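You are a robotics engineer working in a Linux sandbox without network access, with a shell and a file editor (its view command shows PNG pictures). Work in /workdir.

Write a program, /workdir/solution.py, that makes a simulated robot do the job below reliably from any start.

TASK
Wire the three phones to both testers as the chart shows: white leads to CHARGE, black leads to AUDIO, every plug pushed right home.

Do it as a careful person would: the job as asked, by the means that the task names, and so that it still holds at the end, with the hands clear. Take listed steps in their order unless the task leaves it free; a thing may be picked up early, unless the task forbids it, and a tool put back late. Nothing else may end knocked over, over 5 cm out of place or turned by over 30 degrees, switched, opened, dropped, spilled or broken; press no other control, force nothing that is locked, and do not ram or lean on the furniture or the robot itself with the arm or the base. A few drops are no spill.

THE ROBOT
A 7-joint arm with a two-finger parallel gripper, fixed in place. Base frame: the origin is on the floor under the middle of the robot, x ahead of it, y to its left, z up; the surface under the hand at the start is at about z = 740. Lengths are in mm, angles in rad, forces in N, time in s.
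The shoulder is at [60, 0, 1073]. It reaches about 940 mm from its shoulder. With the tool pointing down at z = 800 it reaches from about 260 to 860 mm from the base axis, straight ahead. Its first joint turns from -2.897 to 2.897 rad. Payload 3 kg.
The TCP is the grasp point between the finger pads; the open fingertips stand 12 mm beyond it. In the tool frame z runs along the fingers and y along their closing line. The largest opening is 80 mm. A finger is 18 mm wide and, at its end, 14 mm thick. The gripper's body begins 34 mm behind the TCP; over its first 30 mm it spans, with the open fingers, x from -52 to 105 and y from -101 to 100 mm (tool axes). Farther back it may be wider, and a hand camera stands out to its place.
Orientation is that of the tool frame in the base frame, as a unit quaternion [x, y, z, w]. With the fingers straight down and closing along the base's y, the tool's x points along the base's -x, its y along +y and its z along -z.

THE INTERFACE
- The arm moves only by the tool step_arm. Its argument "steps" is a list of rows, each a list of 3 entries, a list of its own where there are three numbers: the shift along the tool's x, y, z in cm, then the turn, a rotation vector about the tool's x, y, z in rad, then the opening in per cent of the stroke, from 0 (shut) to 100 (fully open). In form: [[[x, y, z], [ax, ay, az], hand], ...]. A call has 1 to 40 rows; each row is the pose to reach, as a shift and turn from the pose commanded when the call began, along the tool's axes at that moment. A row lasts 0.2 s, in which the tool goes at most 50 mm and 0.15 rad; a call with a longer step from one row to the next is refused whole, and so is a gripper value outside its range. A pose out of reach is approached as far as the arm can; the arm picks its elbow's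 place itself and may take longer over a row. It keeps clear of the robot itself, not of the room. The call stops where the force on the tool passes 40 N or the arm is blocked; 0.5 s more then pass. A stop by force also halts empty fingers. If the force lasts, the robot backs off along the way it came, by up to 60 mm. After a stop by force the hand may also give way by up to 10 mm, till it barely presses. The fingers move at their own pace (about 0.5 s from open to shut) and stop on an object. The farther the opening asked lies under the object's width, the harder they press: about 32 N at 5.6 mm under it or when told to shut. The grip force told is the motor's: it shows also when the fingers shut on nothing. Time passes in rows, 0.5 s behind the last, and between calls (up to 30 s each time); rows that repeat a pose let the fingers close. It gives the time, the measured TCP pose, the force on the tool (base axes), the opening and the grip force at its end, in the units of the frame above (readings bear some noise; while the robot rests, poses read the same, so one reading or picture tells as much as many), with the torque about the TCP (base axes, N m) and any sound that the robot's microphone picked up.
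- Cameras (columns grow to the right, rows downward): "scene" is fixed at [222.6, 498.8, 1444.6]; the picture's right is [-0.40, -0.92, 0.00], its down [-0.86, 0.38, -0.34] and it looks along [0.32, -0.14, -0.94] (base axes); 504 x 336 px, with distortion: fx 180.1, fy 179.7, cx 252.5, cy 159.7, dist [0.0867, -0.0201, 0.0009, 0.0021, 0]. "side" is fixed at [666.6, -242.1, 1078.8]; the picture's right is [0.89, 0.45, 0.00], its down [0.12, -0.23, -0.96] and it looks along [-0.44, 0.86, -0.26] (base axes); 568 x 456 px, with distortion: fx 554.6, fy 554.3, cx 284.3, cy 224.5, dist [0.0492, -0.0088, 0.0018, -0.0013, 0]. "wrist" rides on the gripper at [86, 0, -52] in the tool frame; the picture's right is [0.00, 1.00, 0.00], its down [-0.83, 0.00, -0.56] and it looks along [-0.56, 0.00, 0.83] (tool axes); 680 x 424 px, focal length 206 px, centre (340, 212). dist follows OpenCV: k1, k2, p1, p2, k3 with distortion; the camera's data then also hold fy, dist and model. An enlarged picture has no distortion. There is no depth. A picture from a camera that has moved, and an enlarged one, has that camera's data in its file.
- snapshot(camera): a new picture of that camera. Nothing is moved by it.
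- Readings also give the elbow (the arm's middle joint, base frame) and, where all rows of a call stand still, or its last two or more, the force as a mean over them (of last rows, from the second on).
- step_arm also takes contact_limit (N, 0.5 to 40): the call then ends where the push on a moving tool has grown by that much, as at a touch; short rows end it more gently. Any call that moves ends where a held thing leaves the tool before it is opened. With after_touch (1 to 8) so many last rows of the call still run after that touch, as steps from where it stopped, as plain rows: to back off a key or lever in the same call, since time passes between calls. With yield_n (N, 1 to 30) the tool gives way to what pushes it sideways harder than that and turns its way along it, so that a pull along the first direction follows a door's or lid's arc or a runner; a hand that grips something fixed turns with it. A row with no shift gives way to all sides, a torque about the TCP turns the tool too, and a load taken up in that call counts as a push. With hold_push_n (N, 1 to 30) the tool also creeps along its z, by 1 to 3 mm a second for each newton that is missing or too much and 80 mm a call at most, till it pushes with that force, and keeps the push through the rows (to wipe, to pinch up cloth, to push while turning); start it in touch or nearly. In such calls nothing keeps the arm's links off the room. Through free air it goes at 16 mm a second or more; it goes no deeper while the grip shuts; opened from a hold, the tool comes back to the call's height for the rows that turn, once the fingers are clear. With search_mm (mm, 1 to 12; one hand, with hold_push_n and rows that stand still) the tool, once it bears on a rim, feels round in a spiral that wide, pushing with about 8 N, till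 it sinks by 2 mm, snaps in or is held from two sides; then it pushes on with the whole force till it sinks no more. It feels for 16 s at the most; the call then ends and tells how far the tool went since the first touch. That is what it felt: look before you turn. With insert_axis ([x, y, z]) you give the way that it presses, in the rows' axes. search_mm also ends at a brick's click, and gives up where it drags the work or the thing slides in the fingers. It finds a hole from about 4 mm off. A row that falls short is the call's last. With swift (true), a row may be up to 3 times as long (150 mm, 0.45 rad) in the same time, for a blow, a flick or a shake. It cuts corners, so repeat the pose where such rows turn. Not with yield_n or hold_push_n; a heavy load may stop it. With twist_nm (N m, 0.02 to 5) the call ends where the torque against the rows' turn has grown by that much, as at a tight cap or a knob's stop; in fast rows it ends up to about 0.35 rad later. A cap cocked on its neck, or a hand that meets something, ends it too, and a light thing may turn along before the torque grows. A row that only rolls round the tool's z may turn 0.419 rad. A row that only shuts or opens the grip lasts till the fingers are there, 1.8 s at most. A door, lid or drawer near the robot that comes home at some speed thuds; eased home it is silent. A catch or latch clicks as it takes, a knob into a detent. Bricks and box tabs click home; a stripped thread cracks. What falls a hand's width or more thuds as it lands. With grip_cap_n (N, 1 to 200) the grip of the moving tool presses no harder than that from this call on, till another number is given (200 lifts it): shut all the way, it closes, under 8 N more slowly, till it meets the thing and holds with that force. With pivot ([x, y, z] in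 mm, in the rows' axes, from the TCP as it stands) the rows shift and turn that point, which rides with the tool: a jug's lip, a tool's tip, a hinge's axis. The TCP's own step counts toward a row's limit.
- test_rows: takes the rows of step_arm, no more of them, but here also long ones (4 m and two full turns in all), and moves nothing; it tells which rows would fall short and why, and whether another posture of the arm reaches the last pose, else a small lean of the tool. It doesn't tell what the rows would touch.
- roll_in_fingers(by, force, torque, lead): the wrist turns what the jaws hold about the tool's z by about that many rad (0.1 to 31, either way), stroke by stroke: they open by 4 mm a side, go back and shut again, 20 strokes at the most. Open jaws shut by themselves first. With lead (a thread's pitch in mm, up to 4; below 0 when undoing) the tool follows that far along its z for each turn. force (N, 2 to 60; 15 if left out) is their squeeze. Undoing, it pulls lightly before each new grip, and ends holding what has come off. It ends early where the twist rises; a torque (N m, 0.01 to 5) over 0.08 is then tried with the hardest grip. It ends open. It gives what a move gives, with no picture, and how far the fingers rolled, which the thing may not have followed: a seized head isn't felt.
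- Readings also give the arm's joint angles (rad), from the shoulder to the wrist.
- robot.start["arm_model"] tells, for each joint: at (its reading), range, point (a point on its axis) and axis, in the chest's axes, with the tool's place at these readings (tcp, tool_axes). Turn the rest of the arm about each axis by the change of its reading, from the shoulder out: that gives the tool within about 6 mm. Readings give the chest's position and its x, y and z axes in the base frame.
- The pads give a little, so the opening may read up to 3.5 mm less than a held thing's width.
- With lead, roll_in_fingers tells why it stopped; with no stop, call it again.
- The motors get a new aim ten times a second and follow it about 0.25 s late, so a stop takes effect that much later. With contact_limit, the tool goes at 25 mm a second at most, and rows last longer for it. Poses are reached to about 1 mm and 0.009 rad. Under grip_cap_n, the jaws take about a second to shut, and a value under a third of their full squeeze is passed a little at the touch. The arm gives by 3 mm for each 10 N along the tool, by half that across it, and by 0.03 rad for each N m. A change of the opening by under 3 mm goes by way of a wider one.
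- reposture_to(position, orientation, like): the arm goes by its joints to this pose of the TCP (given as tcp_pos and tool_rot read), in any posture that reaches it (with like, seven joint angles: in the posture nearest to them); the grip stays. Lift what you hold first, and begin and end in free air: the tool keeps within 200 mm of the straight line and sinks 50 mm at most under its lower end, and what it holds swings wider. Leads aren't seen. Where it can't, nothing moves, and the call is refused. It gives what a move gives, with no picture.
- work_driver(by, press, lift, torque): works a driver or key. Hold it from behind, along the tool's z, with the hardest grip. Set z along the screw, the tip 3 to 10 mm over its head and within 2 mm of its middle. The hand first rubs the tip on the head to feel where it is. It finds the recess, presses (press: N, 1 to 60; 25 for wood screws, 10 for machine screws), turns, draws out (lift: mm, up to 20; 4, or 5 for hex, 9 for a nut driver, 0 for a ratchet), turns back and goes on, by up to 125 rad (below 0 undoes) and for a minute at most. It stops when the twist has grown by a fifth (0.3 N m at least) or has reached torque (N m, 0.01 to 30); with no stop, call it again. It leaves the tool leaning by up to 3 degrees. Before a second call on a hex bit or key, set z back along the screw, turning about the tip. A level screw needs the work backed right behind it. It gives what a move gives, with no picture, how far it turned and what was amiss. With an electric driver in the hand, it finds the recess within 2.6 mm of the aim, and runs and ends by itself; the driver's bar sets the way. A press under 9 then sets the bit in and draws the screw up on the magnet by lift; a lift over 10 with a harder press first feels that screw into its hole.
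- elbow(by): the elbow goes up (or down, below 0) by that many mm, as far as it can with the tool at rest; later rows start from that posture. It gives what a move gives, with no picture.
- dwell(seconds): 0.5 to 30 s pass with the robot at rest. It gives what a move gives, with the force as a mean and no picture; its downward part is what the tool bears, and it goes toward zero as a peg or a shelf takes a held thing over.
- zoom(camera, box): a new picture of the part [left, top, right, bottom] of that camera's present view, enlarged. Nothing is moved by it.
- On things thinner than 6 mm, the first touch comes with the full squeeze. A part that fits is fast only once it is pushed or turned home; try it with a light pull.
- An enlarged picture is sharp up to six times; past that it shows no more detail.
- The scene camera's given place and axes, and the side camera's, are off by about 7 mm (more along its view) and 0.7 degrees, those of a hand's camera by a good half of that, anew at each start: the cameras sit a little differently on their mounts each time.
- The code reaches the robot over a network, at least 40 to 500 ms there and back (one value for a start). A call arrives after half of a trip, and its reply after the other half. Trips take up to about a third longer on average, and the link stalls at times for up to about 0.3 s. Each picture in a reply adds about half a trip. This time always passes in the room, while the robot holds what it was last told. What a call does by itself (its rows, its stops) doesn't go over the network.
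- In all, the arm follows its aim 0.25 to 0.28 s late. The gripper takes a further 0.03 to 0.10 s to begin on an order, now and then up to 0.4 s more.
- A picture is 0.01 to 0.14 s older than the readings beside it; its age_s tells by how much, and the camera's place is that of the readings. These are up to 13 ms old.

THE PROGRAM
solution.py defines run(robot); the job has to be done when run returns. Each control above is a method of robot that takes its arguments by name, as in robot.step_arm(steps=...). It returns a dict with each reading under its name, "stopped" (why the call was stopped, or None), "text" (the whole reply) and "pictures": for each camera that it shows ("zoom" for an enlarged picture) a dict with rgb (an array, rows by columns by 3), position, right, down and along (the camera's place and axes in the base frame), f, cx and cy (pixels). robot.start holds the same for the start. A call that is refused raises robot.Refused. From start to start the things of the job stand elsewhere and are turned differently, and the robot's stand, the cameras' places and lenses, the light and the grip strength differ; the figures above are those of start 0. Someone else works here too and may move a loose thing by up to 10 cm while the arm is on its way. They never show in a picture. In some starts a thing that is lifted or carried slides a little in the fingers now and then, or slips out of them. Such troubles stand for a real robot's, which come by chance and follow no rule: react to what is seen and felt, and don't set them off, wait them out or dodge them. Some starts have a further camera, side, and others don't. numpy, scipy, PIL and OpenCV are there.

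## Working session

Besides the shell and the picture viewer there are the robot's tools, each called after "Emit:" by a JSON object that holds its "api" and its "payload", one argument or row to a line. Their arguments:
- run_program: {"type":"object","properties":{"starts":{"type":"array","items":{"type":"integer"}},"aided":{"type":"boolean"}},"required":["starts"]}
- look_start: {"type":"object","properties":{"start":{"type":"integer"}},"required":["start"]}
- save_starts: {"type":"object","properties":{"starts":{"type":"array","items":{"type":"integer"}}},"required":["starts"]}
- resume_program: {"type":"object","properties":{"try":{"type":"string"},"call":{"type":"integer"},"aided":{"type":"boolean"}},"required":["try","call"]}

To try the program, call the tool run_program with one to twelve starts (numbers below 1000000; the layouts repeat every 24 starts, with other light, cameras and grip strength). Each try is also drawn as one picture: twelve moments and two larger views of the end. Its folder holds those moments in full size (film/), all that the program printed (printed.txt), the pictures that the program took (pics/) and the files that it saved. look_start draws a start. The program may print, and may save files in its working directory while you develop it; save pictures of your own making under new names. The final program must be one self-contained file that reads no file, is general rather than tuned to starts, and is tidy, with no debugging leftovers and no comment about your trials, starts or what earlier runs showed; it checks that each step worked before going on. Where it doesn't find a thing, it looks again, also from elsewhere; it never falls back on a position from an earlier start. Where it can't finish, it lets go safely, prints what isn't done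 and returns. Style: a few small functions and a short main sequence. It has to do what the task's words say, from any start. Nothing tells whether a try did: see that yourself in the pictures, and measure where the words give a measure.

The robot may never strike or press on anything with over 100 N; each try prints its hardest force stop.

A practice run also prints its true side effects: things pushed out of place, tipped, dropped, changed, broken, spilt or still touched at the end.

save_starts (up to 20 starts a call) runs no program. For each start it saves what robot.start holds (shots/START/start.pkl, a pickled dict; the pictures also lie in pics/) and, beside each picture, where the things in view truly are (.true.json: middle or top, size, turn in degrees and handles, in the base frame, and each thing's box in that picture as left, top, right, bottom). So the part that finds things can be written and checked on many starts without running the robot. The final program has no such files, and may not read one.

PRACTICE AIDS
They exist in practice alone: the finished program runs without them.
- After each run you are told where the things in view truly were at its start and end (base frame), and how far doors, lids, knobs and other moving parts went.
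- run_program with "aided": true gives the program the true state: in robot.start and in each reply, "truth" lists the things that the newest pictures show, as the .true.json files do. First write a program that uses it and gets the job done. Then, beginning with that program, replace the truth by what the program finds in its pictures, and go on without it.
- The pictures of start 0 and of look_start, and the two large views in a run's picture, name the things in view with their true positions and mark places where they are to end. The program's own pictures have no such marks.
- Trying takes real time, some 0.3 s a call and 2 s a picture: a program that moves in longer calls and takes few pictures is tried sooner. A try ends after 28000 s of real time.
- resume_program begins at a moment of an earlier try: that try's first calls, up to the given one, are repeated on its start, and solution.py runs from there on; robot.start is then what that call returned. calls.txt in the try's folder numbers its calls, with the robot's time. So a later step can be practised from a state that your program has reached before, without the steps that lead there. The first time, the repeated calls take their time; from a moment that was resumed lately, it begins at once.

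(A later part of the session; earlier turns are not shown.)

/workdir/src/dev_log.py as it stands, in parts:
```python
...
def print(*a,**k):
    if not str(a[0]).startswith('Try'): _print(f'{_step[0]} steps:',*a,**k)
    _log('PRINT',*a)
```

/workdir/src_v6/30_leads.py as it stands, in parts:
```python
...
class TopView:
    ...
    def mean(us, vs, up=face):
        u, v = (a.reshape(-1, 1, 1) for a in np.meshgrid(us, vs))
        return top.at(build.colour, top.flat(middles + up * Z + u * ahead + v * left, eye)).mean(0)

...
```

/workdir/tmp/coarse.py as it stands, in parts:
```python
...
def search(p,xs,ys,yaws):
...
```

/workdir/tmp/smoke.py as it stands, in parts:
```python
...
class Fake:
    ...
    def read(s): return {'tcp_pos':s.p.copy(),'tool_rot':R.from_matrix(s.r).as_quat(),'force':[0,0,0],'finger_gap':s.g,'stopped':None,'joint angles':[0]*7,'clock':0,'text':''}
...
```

```bash
cd /workdir; sed -n '/^def draw_out/,/^def is_home/p' src_v6/50_work.py; cd runs; python - <<'E'
import glob,re
for f in sorted(glob.glob('02[123]_start*/log.txt')):
    B=open(f).read().split('===== step ')[1:]
    for i,b in enumerate(B):
        if '** draw out' in b:
            err=re.findall(r'Trying again: (.{0,25})',b)
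            nx=B[i+1] if i+1<len(B) else ''
            mv=re.search(r'\*\* move (\S+)',nx); ex=re.search(r'\*\* exact \S+ (\S+) \[.*?\] z (\S+)',nx)
            n0=b.split('\n')[0].count('['); 
            nxt=next((j-i for j in range(i+1,len(B)) if B[j].split('\n')[0].count('[')>n0),None)
            if nxt is None and 'All twelve' in B[-1]: nxt=len(B)-i
            print(f[:12],i+1,re.search(r'draw out (\S+)',b)[1],err,'next',mv and mv[1],ex and (ex[1][-4:],ex[2]),'gain after',nxt)
E
```

```text
def draw_out(hand, top, socket):
    """Unplug a lead, lift it and trail its other end along the bench's front; gives the hold on it."""
    spots = grid([-250], socket[1] + span(150, 15), [0])[:, :2]
    spots = spots[abs(spots[:, 1]) < 200]
    y = spots[top.at("taken", patch(spots, 0, span(40, 2), span(40, 2))).sum(1).argmin(), 1]
    start, end = ([-190, y + np.copysign(1, y) * shift, CARRY_HEIGHT] for shift in (-170, 70))
    if not grip_boot(hand, socket, 0):
        raise Trouble("the plug in the socket could not be gripped")
    out, rot = hand.aim[0] - 35 * X, hand.aim[1]
    hand.move(out, step=3)
    clear = lifted(out - 20 * X, CARRY_HEIGHT)
    hand.go(clear, np.array(start), lifted(start, DRAW_HEIGHT), lifted(end, DRAW_HEIGHT - 30), step=20, contact_limit=8)
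    hand.move(clear, out, step=15, rest=2)
    return Hold(out, rot, 0, np.zeros(3), None, Plug(socket[0], np.array([-35, socket[1]]), 0.0, SOCKET_HEIGHT), True)


def is_home(hand, socket):
021_start25/ 10 [s3] [] next w(-147,164,69|88) ('|95)', '5.1') gain after 3
021_start25/ 14 [j-24] [] next j(-68,-203,-41|73) ('|93)', '4.3') gain after 2
021_start28/ 10 [j-230] [] next j(-79,-81,4|98) ('|98)', '7.0') gain after 2
021_start28/ 13 [w198] [] next s(-121,204,45|62) ('|96)', '3.6') gain after 3
021_start29/ 10 [s3] [] next w(-223,-47,90|99) ('|98)', '3.5') gain after 2
021_start29/ 14 [j-198] [] next j(-117,-203,-47|56) ('|61)', '0.5') gain after 6
021_start31/ 12 [j-166] [] next j(-25,-266,11|82) ('|95)', '3.6') gain after 2
021_start31/ 16 [j-198] [] next j(-55,-127,-23|56) ('|80)', '8.5') gain after 2
021_start32/ 10 [j-110] [] next j(-87,-157,-22|95) ('|89)', '5.0') gain after 2
021_start32/ 14 [j62] [] next j(-183,34,-77|97) ('|85)', '5.6') gain after 3
021_start36/ 10 [j-24] [] next j(-69,-88,6|96) ('|99)', '4.3') gain after 2
021_start36/ 16 [w166] [] next s(-145,62,-41|37) ('|25)', '2.0') gain after 3
021_start38/ 10 [s3] [] next w(-145,135,13|96) ('|99)', '3.5') gain after 2
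021_start38/ 14 [j-198] [] next j(-76,-236,19|67) ('|96)', '4.2') gain after 2
021_start43/ 15 [s3] [] next w(-134,-43,15|95) ('|90)', '6.3') gain after 3
021_start43/ 19 [s-83] [] next w(-119,-71,4|99) ('100)', '4.3') gain after 2
021_start43/ 22 [w166] [] next s(-6,190,-2|27) ('|42)', '-0.9') gain after 3
021_start45/ 10 [w166] [] next s(-64,136,-5|97) ('100)', '2.8') gain after 2
021_start45/ 13 [j-198] [] next j(-135,-202,-28|89) ('|90)', '5.8') gain after 2
021_start46/ 16 [w198] [] next s(-101,187,19|87) ('|86)', '3.5') gain after 2
021_start46/ 19 [j-198] [] next j(-111,-226,-52|48) ('|79)', '4.9') gain after None
021_start46/ 27 [w230] [] next s(-185,49,-49|99) ('100)', '3.5') gain after 2
021_start55/ 11 [j-166] [] next j(-102,-236,-49|81) ('|90)', '5.8') gain after 2
021_start55/ 14 [j-198] [] next j(-86,-63,146|45) ('|54)', '-0.9') gain after 2
021_start62/ 10 [s3] [] next w(-93,191,52|57) ('|81)', '3.6') gain after 3
021_start62/ 16 [j-198] [] next j(-165,-155,-45|38) ('|69)', '8.5') gain after 2
022_start103 14 [j62] [] next j(-94,-159,-62|69) ('|70)', '7.1') gain after 3
022_start105 15 [j-166] [] next j(-63,-41,4|94) ('|93)', '5.0') gain after 2
022_start106 12 [w198] [] next s(-102,-131,-11|64) ('|68)', '9.3') gain after 13
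022_start106 17 [w198] [] next s(-59,-99,0|87) ('|53)', '10.5') gain after 8
022_start106 22 [w198] [] next s(-64,-46,-60|96) ('|82)', '14.1') gain after 3
022_start108 15 [s89] [] next w(-74,20,-19|51) ('|41)', '5.0') gain after None
022_start108 20 [s89] [] next w(-72,27,-23|45) ('|49)', '13.5') gain after None
022_start108 25 [s89] [] next None None gain after None
022_start108 30 [s89] [] next None None gain after None
022_start108 35 [s89] [] next None None gain after None
022_start110 15 [s3] [] next w(-154,-6,-60|68) ('|72)', '5.5') gain after None
022_start110 20 [s3] ['the plug did not stay in'] next s(-160,-3,-65|70) ('|72)', '10.0') gain after None
022_start113 12 [s89] [] next w(-67,141,19|99) ('|99)', '4.3') gain after 2
023_start124 17 [j-230] [] next j(-101,-105,-5|94) ('|91)', '7.8') gain after 2
023_start127 20 [j-198] ['the arm fell short (None)'] next j(-30,-225,-17|77) ('|74)', '9.1') gain after None
023_start127 25 [j-110] [] next j(-41,-221,-47|80) ('|79)', '5.0') gain after 2
023_start127 33 [j-198] [] next j(-99,-130,41|44) ('|43)', '21.3') gain after None
023_start132 16 [w166] [] next s(-43,161,23|84) ('|93)', '5.6') gain after 22
023_start132 21 [w166] [] next s(-58,263,17|39) ('|11)', '29.1') gain after 17
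023_start132 26 [w166] [] next s(-164,190,-71|43) ('|39)', '13.4') gain after 12
023_start132 31 [w166] [] next s(-195,124,-101|84) ('|84)', '4.2') gain after 7
023_start132 36 [w166] [] next s(-213,127,-118|98) ('|89)', '6.3') gain after 2
023_start139 24 [s89] [] next w(-57,136,-30|94) ('|59)', '8.6') gain after None
023_start139 29 [s89] [] next w(-77,99,-56|75) ('|82)', '10.8') gain after None
023_start139 34 [s89] [] next w(-82,95,-60|87) ('|83)', '11.5') gain after None
023_start139 39 [s89] [] next w(-109,103,-66|58) ('|72)', '3.5') gain after None
023_start139 44 [s89] [] next None None gain after None
```

```bash
cd /workdir/tmp; python hv.py 023_start139:10,11,20,21,22,25,27,28,30,32,33,35,38,40,41,42; grep -n "gripped\|put down\|=====" ../runs/023_start139/log.txt | sed -n '50,100p' | cut -c1-110 | grep -v "=====" | head -30
```

```text
876:** gripped gap 7.2  above 2.0  TRUE wide front [-77.4 145.2] z8.0 h162 tilt90
881:** put down 1.1s [-76. 188.  62.]
1075:** gripped gap 6.9  above 2.9  TRUE wide front [-90.4 115.6] z8.0 h137 tilt90
1080:** put down 1.2s [-77. 173.  25.]
1277:** gripped gap 7.3  above 4.4  TRUE wide front [-90.6 115.7] z8.0 h87 tilt90
1282:** put down 0.9s [-196.  110.   62.]
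1384:** gripped gap 2.1  above 0.9 
1389:** put down 0.8s [-170.  221.   19.]
```

View /tmp/a.png

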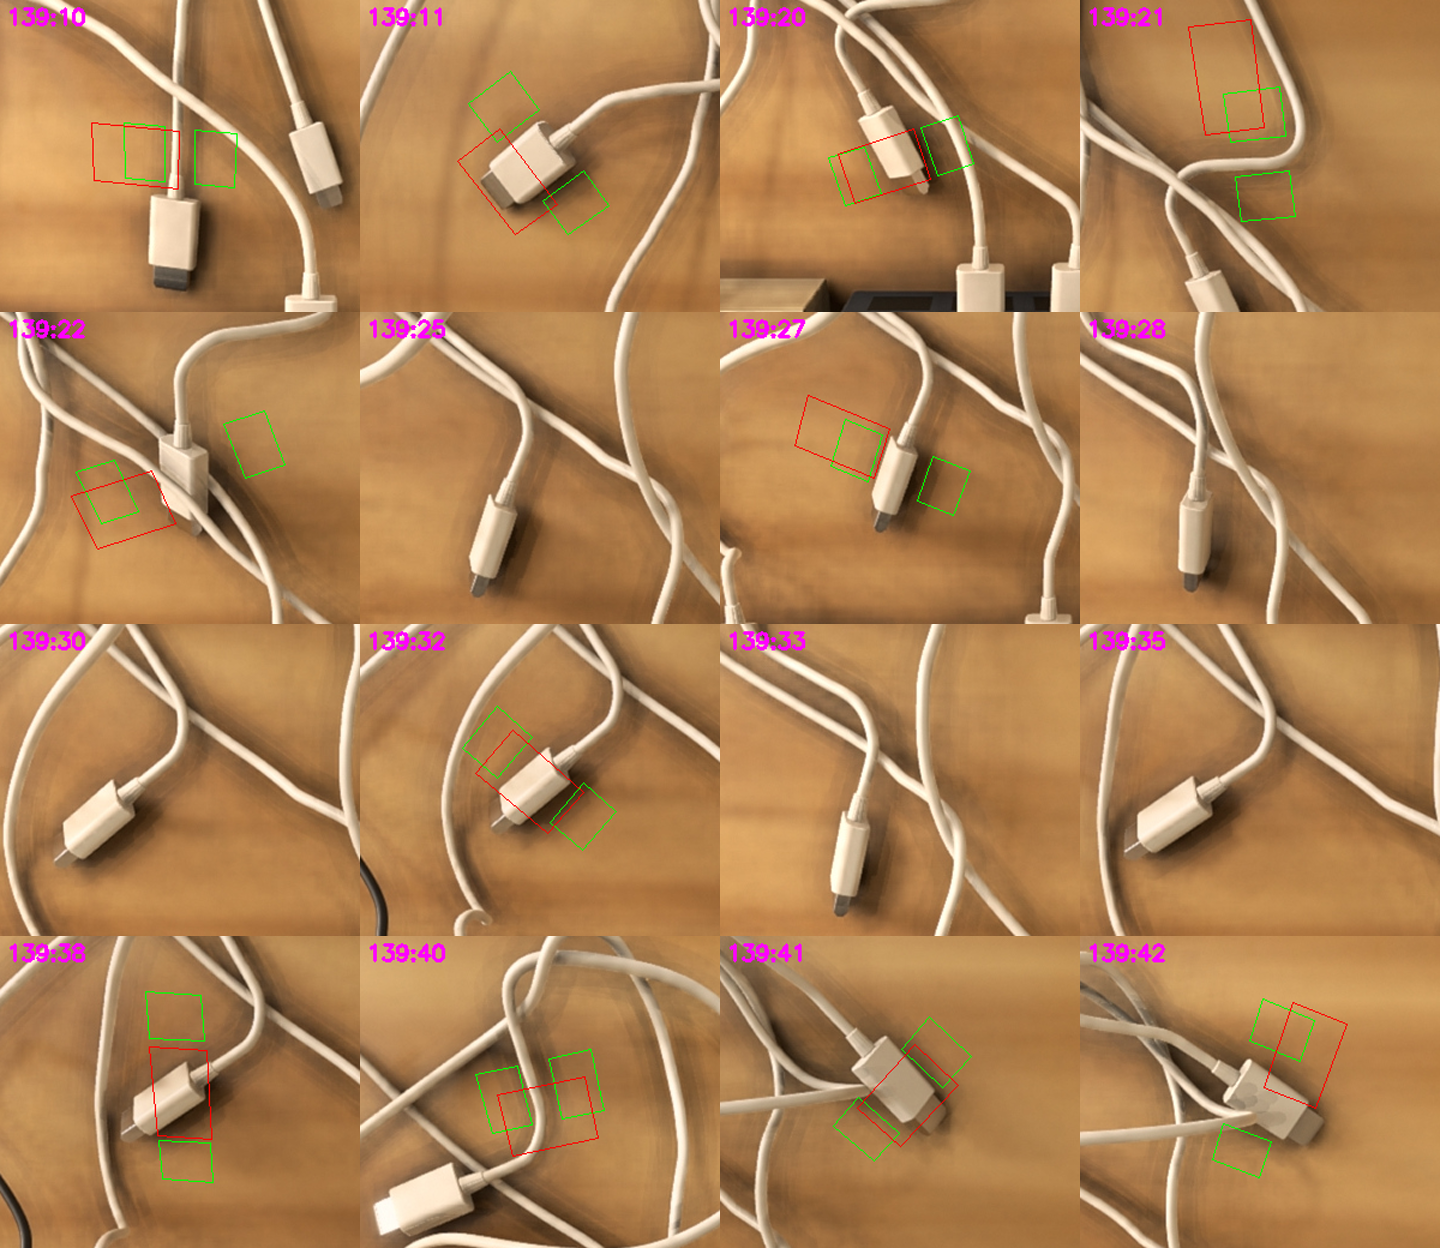

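```bash
cd /workdir/tmp; python steps.py '022_start106*' '022_start110*' '022_start115*' | cut -c1-150 | awk '/####/{n=0} n++<9'; python hv.py 022_start106:8,9,10,11 022_start110:7,8,9,10 022_start115:7,8,9,14 023_start132:11,12,13,14
```

```text
##### 022_start106 36 steps ["PRINT Not done: these sockets are still empty: [('wide', 166.0), ('slim', 89.0)]"]
8 s(-106,101,11|100)>[s-83] x100 CABLE e-20,8  !the lead is caught, or has slipped o 
9 s(-99,91,-9|70)>[s-83] x96 sk0.60 e-4,12 c4 S S S pushed True False  [s-83]None [s-83]None [s-83]None 
10 s(-23,47,60|97)>[s-83] x96 CABLE sk0.15 e16,-28  
11 THUD s(-80,-55,43|85)>[s-83] x63@z9.1 e8,4  S S S pushed True False  [s-83]None [s-83]None [s-83]None 
12 DRAW [w198] POP 
13 [w230]1.3 PUSH [s3]2.6 PUSH [s3]1.1 [s-83]None [s-83]None [s-83]None [j-24]1.0 s(-102,-131,-11|64)>[s-83] x68@z9.3 sk0.60 e20,-12 c13 !the fingers 
16 [s-83]None [s-83]None [s-83]None s(-60,-95,24|48)>[s-83] x31@z12.9 (10 seats)
17 DRAW [w198] POP 
##### 022_start110 36 steps ["PRINT Not done: these sockets are still empty: [('wide', 230.0), ('slim', 3.0)]"]
10 w(-34,96,52|68)>[w230] x85 CABLE e0,-4  
11 j(58,-332,-34|94)>[j-198] x93 CABLE  
12 j(-46,-303,-45|77)>[j-198] ODD x86 sk0.45  
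13 j(-11,-248,-2|77)>[j62] ODD x91 CABLE e0,-4  
14 j(-44,-282,-11|60)>[j62] ODD x92 
15 DRAW [s3] POP 
17 !no plug was found for the empty sock (11 seats)
18 !no plug was found for the empty sock 
##### 022_start115 36 steps ["PRINT Not done: these sockets are still empty: [('slim', -83.0)]"]
5 s(-35,153,-19|98)>[s89] x100 CABLE sk0.60 e-12,-16  !the lead is caught, or has slipped o 
12 s(-36,172,0|54)>[s-83] x92 CABLE sk-1.05 e-20,-4 c22 
13 s(-83,155,-26|64)>[s-83] x91 PLUG e20,-28 c2 
14 s(-77,222,7|56)>[s-83] x59@z7.7 e8,8  S S S pushed True False  [s-83]None [s-83]None [s-83]None 
15 w(-33,208,34|88)>[w198] ODD x83 sk-0.60 e-12,32  S S S pushed True False  [w198]None [w198]None [w198]8.4 PUSH 
16 w(-6,206,-33|56)>[w198] ODD x23 
17 w(-22,225,112|52)>[w198] ODD x18@z25.8 
18 [w230]3.5 [w230]3.1 [w230]3.3 PUSH [w198]None [w198]None [w198]6.7 PUSH [s-83]None [s-83]None [s-83]None s(-6,210,-11|54)>[s-83] ODD x67@z16.4 (19 
```

View /tmp/a.png

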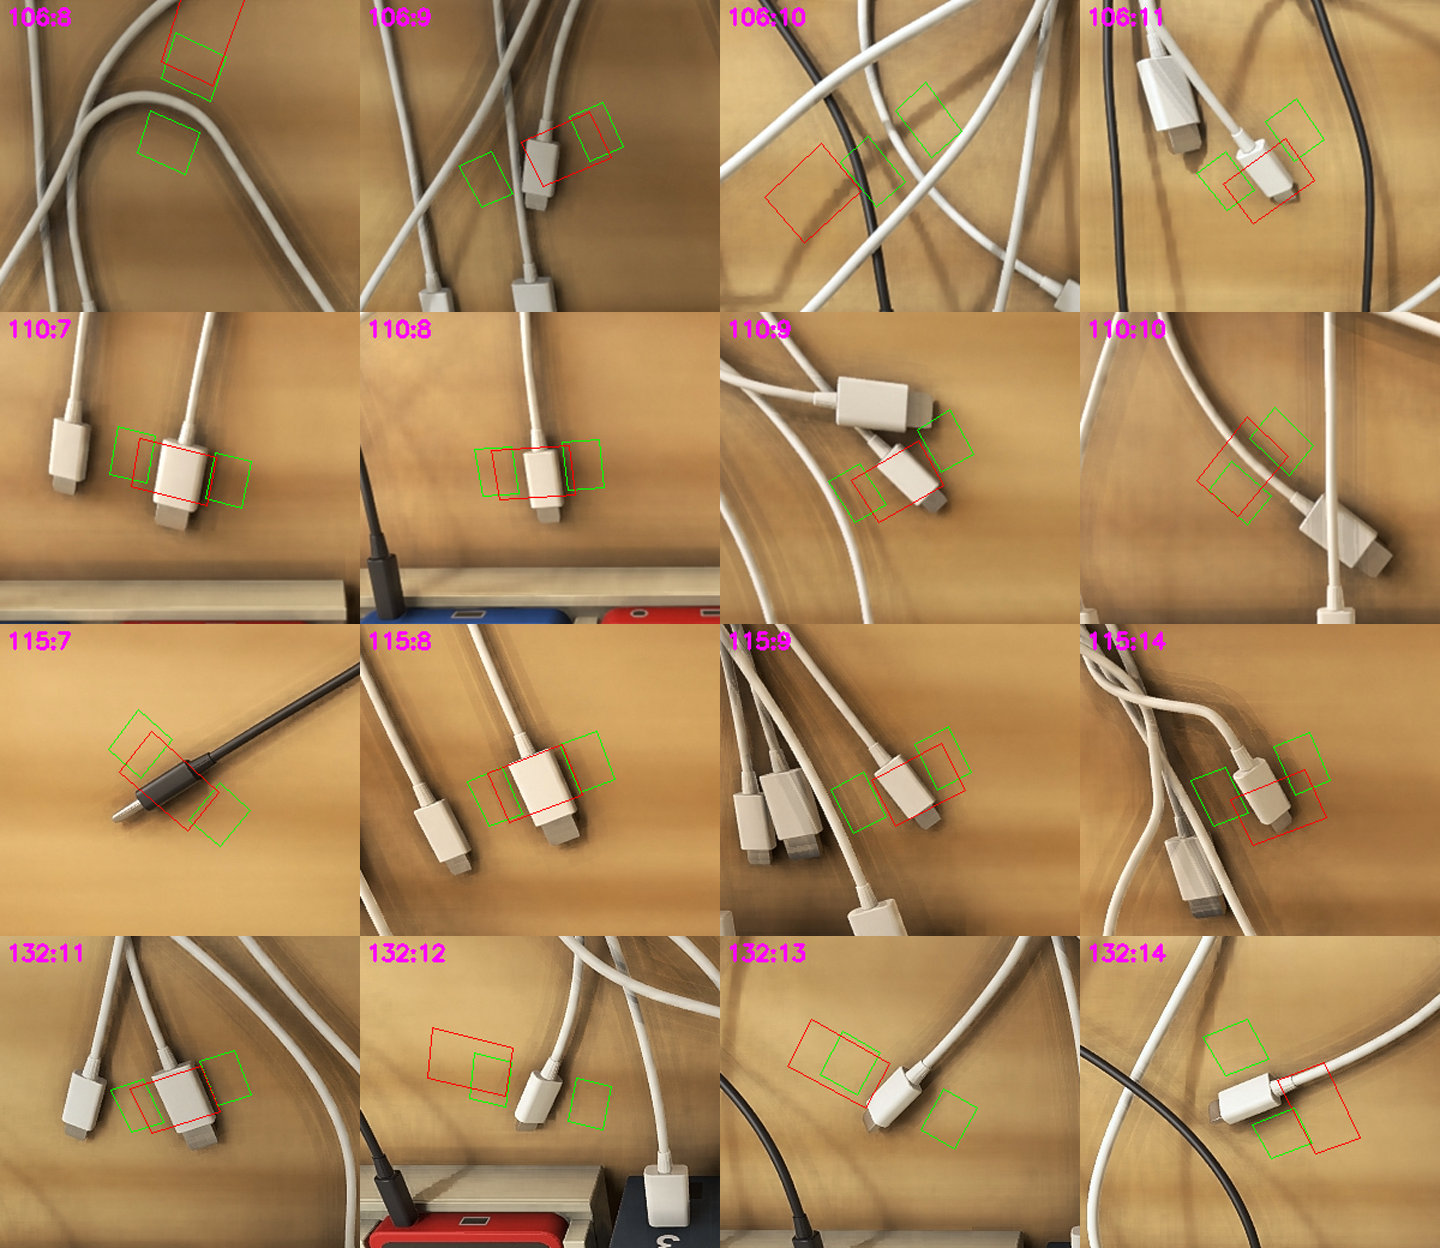

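```bash
cd /workdir/tmp; cat ih1.py; timeout 500 python ih2.py
```

```text
from lib import *
import re
from scipy.spatial.transform import Rotation
from S import *
def cases(tag='grip',pat=('01[789]','02[1-9]')):
    out=[]
    for p in pat:
      for d in sorted(glob.glob(f'/workdir/runs/{p}_start*')):
        if not os.path.exists(d+'/log.txt'): continue
        for blk in open(d+'/log.txt').read().split('===== step ')[1:]:
            n=int(blk.split()[0]); e=re.search(r'exact \S+ ([ws])\(',blk)
            if not e or 'SQUARE' not in blk or '** gripped' not in blk: continue
            fs=sorted(glob.glob(f'{d}/v{n:02d}_*_{tag}.pkl'))
            after=blk[blk.index('** gripped'):].split('\n')
            res='S'*sum('search_' in l and 'TEXT' not in l for l in after)+(' NOTIN' if any('pushed' in l and 'True True' not in l for l in after) else '')
            if fs: out.append((fs[0],'wide' if e[1]=='w' else 'slim',d.split('/')[-1].replace('_start',':')+f':{n}',res))
    return out
def whiteness(rgb):
    r,_,b=cv2.split((rgb+4.0)/(np.median(rgb[:60],axis=(0,1))+4.0))
    return np.float32(ramp(b,1.1,1.6)*ramp(b/r,1.1,1.35))
if __name__=='__main__':
    C=cases(); print(len(C)); rng=np.random.default_rng(int(sys.argv[1])); ims=[]
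    for i in rng.choice(len(C),20,replace=False):
        v=loadv(C[i][0]); w=whiteness(v.rgb)
        ims+=[v.rgb[:,215:465],np.uint8(w[:,215:465]*255)]
    tile(ims,10,'/tmp/a.png',0.55)
396 [[ -6.58 -17.43]
 [  0.22 -10.46]
 [  1.55  -4.58]
 [  3.92   0.78]
 [ 10.77   5.37]]
[[0.03 0.33 0.   0.  ]
 [0.41 0.72 0.65 0.56]
 [0.87 0.97 1.   0.96]
 [0.99 1.   1.   1.  ]]
017:12:14 wide [7. 0. 0.] [1. 1. 1. 1.] [3. 9. 2.] S 0.0
017:12:15 slim [2. 5. 0.] [1. 1. 1. 1.] [-2. 11.  3.] S 0.0
018:26:12 slim [ 2. -2. 17.] [0.91 0.88 0.72 0.94] [-0.  1.  1.]  0.0
018:26:13 wide [-6. -2.  0.] [0.94 1.   1.   1.  ] [-7.  0.  0.] SS NOTIN 0.2
018:28:1 wide [  2. -11.   0.] [0.99 1.   1.   1.  ] [-0. -2. -0.]  0.0
018:40:1 wide [  2. -21.   0.] [0.53 1.   1.   1.  ] [0. 1. 0.]  0.0
018:40:12 wide [ 14. -23.   0.] [1.   0.95 1.   1.  ] [12.  6.  3.] S 0.0
019:24:1 slim [  2. -11.   9.] [0.92 1.   1.   1.  ] [ 1. -2.  1.]  0.0
019:24:5 wide [  0. -11.   0.] [1. 1. 1. 1.] [-1. -2.  1.]  0.0
019:24:12 wide [  3. -11.   0.] [1. 1. 1. 1.] [1. 0. 2.] S 0.0
019:37:2 slim [8. 5. 9.] [0.88 0.69 1.   1.  ] [-0.  0.  1.]  0.0
019:37:12 slim [ 8.  2. 17.] [0.87 0.76 0.85 0.99] [1. 0. 2.] S 0.0
019:45:12 wide [  1. -11.   0.] [0.99 1.   1.   1.  ] [-1. -1.  0.]  0.0
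019:45:17 slim [12.  2.  0.] [1.   1.   1.   0.91] [ 8. 10.  2.] S 0.0
019:46:3 wide [  2. -11.   0.] [0.96 1.   1.   1.  ] [ 0. -1.  0.] S 0.0
019:62:5 wide [  2. -11.   0.] [0.96 1.   1.   1.  ] [-0. -1.  0.]  0.0
019:62:10 slim [ 4. -2.  0.] [1.   0.6  0.   0.89] [-1. -3.  1.]  0.0
019:62:14 wide [  1. -11.   0.] [1. 1. 1. 1.] [-1.  1.  0.]  0.0
021:25:11 wide [ 12.  -5. -26.] [0.41 1.   1.   1.  ] [8. 4. 3.] SSS NOTIN 0.0
021:31:3 wide [  1. -11.   0.] [0.97 1.   1.   1.  ] [-1.  0.  1.]  0.0
021:32:8 slim [-11.  23.   0.] [0.24 0.99 0.78 1.  ] [-1.  0.  0.]  0.0
021:36:13 slim [ -1. -21. -26.] [0.7  1.   0.27 0.1 ] [ 3. 23.  5.] SSS NOTIN 0.0
021:36:18 slim [14.  5. -9.] [0.38 0.72 1.   1.  ] [10. -4.  2.] S 0.0
021:38:9 slim [11.  7.  0.] [1.   0.75 0.22 0.25] [2. 0. 0.] S 0.0
021:43:16 wide [  4.   0. -17.] [0.95 1.   1.   1.  ] [1. 4. 3.] SSS NOTIN 0.0
021:46:30 slim [14.  5.  0.] [1.   1.   1.   0.85] [ 8. 12.  2.] S 0.0
021:62:5 wide [  2. -11.   0.] [0.97 1.   1.   1.  ] [-0. -1.  0.]  0.0
021:62:9 slim [9. 2. 0.] [1.   0.72 0.08 0.12] [ 2. -3.  1.] S 0.0
022:103:3 wide [  2. -11.   0.] [0.99 1.   1.   1.  ] [-1. -1. -0.]  0.0
022:106:9 slim [12. -9. 17.] [0.94 0.58 1.   1.  ] [12. -2.  2.] SSS NOTIN 0.0
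022:106:11 slim [10. 16. 17.] [0.99 0.99 1.   1.  ] [-4. 26.  7.] SSS NOTIN 0.0
022:106:18 slim [ 2. 23.  9.] [0.99 0.97 1.   1.  ] [ 1. 26. -1.] SSS NOTIN 0.0
022:106:24 slim [3. 0. 0.] [1.   1.   0.99 0.81] [-1.  7.  2.] S 0.0
022:110:9 slim [ 7.  0. -9.] [0.99 0.75 0.01 0.  ] [ 1. -3.  1.] S 0.0
022:113:11 slim [  0. -11.   0.] [0.97 0.98 1.   1.  ] [-1. -2.  1.]  0.0
022:115:14 slim [14. 18. -9.] [0.57 0.75 1.   1.  ] [-1. 16.  6.] SSS NOTIN 0.0
022:115:15 wide [ -4. -14.   0.] [0.96 1.   0.74 1.  ] [ 2.  0. -6.] SSS NOTIN 0.3
022:115:33 wide [  2.  -7. -34.] [0.53 1.   1.   1.  ] [-2. -1.  3.] SSS NOTIN 0.0
022:117:6 wide [ 8. -7.  0.] [0.95 1.   1.   1.  ] [3. 0. 3.] S 0.2
022:96:8 wide [  2. -11.   0.] [0.99 1.   1.   1.  ] [ 0. -1.  0.]  0.0
023:124:3 wide [  2. -11.   0.] [0.99 1.   1.   1.  ] [ 1. -1.  1.]  0.0
023:130:8 wide [  1. -11.   0.] [1. 1. 1. 1.] [-1. -1.  0.] S 0.0
023:132:12 slim [-10.   5.  26.] [0.99 0.5  1.   1.  ] [3. 3. 4.]  0.3
023:132:13 slim [ 12. -11. -17.] [0.63 0.61 0.66 0.13] [ 1. -5.  4.]  0.3
023:132:14 slim [ 6. -5. 34.] [0.95 0.33 0.97 1.  ] [1. 0. 3.] S NOTIN 0.0
023:132:17 slim [ -9.  -9. -34.] [0.56 1.   0.78 1.  ] [ 2. -3.  3.]  0.1
023:132:37 slim [ 12. -16.  -9.] [0.78 0.82 1.   0.93] [-0. -9.  3.] S 0.0
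023:133:1 wide [  2. -16.  -9.] [0.41 0.99 1.   1.  ] [ 0. -1.  0.] S 0.0
023:133:3 slim [-12.  28.   0.] [0.22 1.   1.   1.  ] [ 1. -2.  1.]  0.0
023:133:4 wide [  3. -18.   0.] [0.49 1.   1.   1.  ] [ 1. -1.  0.]  0.1
023:133:5 wide [  2. -18.  -9.] [0.55 0.97 1.   1.  ] [-1.  1.  0.]  0.0
023:134:5 wide [  2. -11.   0.] [0.94 1.   1.   1.  ] [ 1. -1.  0.]  0.0
023:139:3 wide [  2. -18.   0.] [0.45 1.   1.   1.  ] [-0. -1.  0.]  0.0
023:139:9 slim [13.  0.  0.] [0.93 1.   1.   1.  ] [2. 0. 1.] S 0.0
023:139:11 wide [4. 7. 0.] [0.99 1.   1.   0.95] [-1. 14.  3.] S NOTIN 0.0
023:141:10 slim [  1. -11.   0.] [0.99 1.   1.   1.  ] [-1. -2.  2.] S 0.0
023:143:11 slim [  2. -11.   9.] [0.88 1.   0.96 1.  ] [-1.  0.  2.] S 0.0
```

```bash
cd /workdir/runs; python - <<'E'
import glob,re,numpy as np
out=[]
for f in sorted(glob.glob('02[123]_start*/log.txt')+glob.glob('01[789]_start*/log.txt')):
    for b in open(f).read().split('===== step ')[1:]:
        e=re.search(r'\*\* exact \S+ (\w)\((\S+),(\S+),(\S+)\|(\d+)\) \[.*?\] z (\S+)',b)
        m=re.search(r'\*\* ready: \[(\w)(-?\d+)\] front at \[(.*?)\]\s*TRUE (\w+) front \[(.*)\] z(\S+) h(\S+) tilt(\S+)',b)
        g=re.search(r'gripped gap (\S+)',b)
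        if e and m and float(m[6])>25:
            k=e[1]; rise=float(e[6])-{'w':3.5,'s':2.5,'j':5.5}[k]
            after=b[b.index('** ready'):]
            out.append((k,rise,90-float(m[8]),float(m[6])-35-float(m[3].split()[2]),len(re.findall(r'search_=',after)),'True True' in after,float(g[1]) if g else 0,float(e[6]),f[:12]+':'+b.split()[0]))
for k in 'wsj':
    print(k,[(round(o[1],1),int(o[2]),round(o[3]),o[4],int(o[5])) for o in sorted(out,key=lambda o:o[1]) if o[0]==k and o[1]>1.0])
    low=[o for o in out if o[0]==k and o[1]<=1.0]
    print('  low',len(low),'pitched:',[(round(o[1],1),int(o[2]),o[4],int(o[5])) for o in low if abs(o[2])>5])
    print('  gaps',np.percentile([o[6] for o in out if o[0]==k and o[5] and o[6]],[0,1,5,50,95,100]), 'failed',[o[6] for o in out if o[0]==k and not o[5]])
j=[o for o in out if o[0]=='j' and o[1]<1]
for lo,hi in((0,5.5),(5.5,7)):
    a=np.array([(o[3],o[4]) for o in j if lo<o[7]<=hi]); print(lo,hi,len(a),a.mean(0))
E
```

```text
w [(1.4, 0, 0, 0, 1), (1.5, 9, 1, 1, 1), (1.6, 5, 3, 3, 0), (1.6, 4, 1, 0, 1), (2.3, 1, 1, 1, 1), (2.7, 14, 1, 1, 0), (2.8, 4, 0, 3, 0)]
  low 186 pitched: [(-0.7, 19, 3, 0)]
  gaps [14.3 14.4 14.6 14.9 15.3 15.5] failed [14.8, 15.6, 15.3, 15.0, 14.5, 15.3]
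s [(1.1, -2, 1, 0, 1), (1.1, 0, 2, 1, 1), (1.1, 1, 1, 0, 1), (1.7, 10, 3, 1, 1), (1.8, 2, 2, 1, 1), (1.8, 0, 1, 1, 1), (2.3, 5, 0, 1, 1), (2.5, 7, 0, 1, 1), (3.3, 11, -1, 1, 1), (3.8, 5, -2, 1, 1), (3.8, 9, 0, 1, 1), (5.2, 16, 2, 3, 0), (6.6, 26, 1, 3, 0), (6.7, 24, -1, 3, 0), (8.0, 26, -1, 3, 0)]
  low 184 pitched: [(1.0, -6, 1, 1), (0.2, -6, 3, 0)]
  gaps [10.5 10.5 10.6 10.9 11.1 11.2] failed [11.1, 10.9, 11.4, 11.5, 9.9, 10.3]
j [(1.4, 2, -2, 2, 1), (1.4, -2, -2, 2, 1), (1.5, 0, -3, 2, 1), (1.5, 5, -1, 2, 1), (1.5, 0, -2, 1, 1), (1.5, 0, -2, 1, 1), (1.6, 3, -3, 2, 1), (2.3, 12, 1, 2, 1), (2.3, 8, -1, 2, 1), (2.3, 13, -1, 2, 1), (2.4, 11, -2, 3, 1), (3.0, 12, -1, 2, 1), (3.0, 3, -4, 3, 1), (3.0, 4, -4, 2, 1), (3.1, 10, -3, 3, 0), (6.4, -6, 2, 2, 1)]
  low 245 pitched: [(0.8, 12, 2, 1)]
  gaps [6.4 6.5 6.6 6.9 7.4 8.2] failed [6.8]
0 5.5 182 [0.41813187 0.06593407]
5.5 7 59 [-1.41355932  0.86440678]
```

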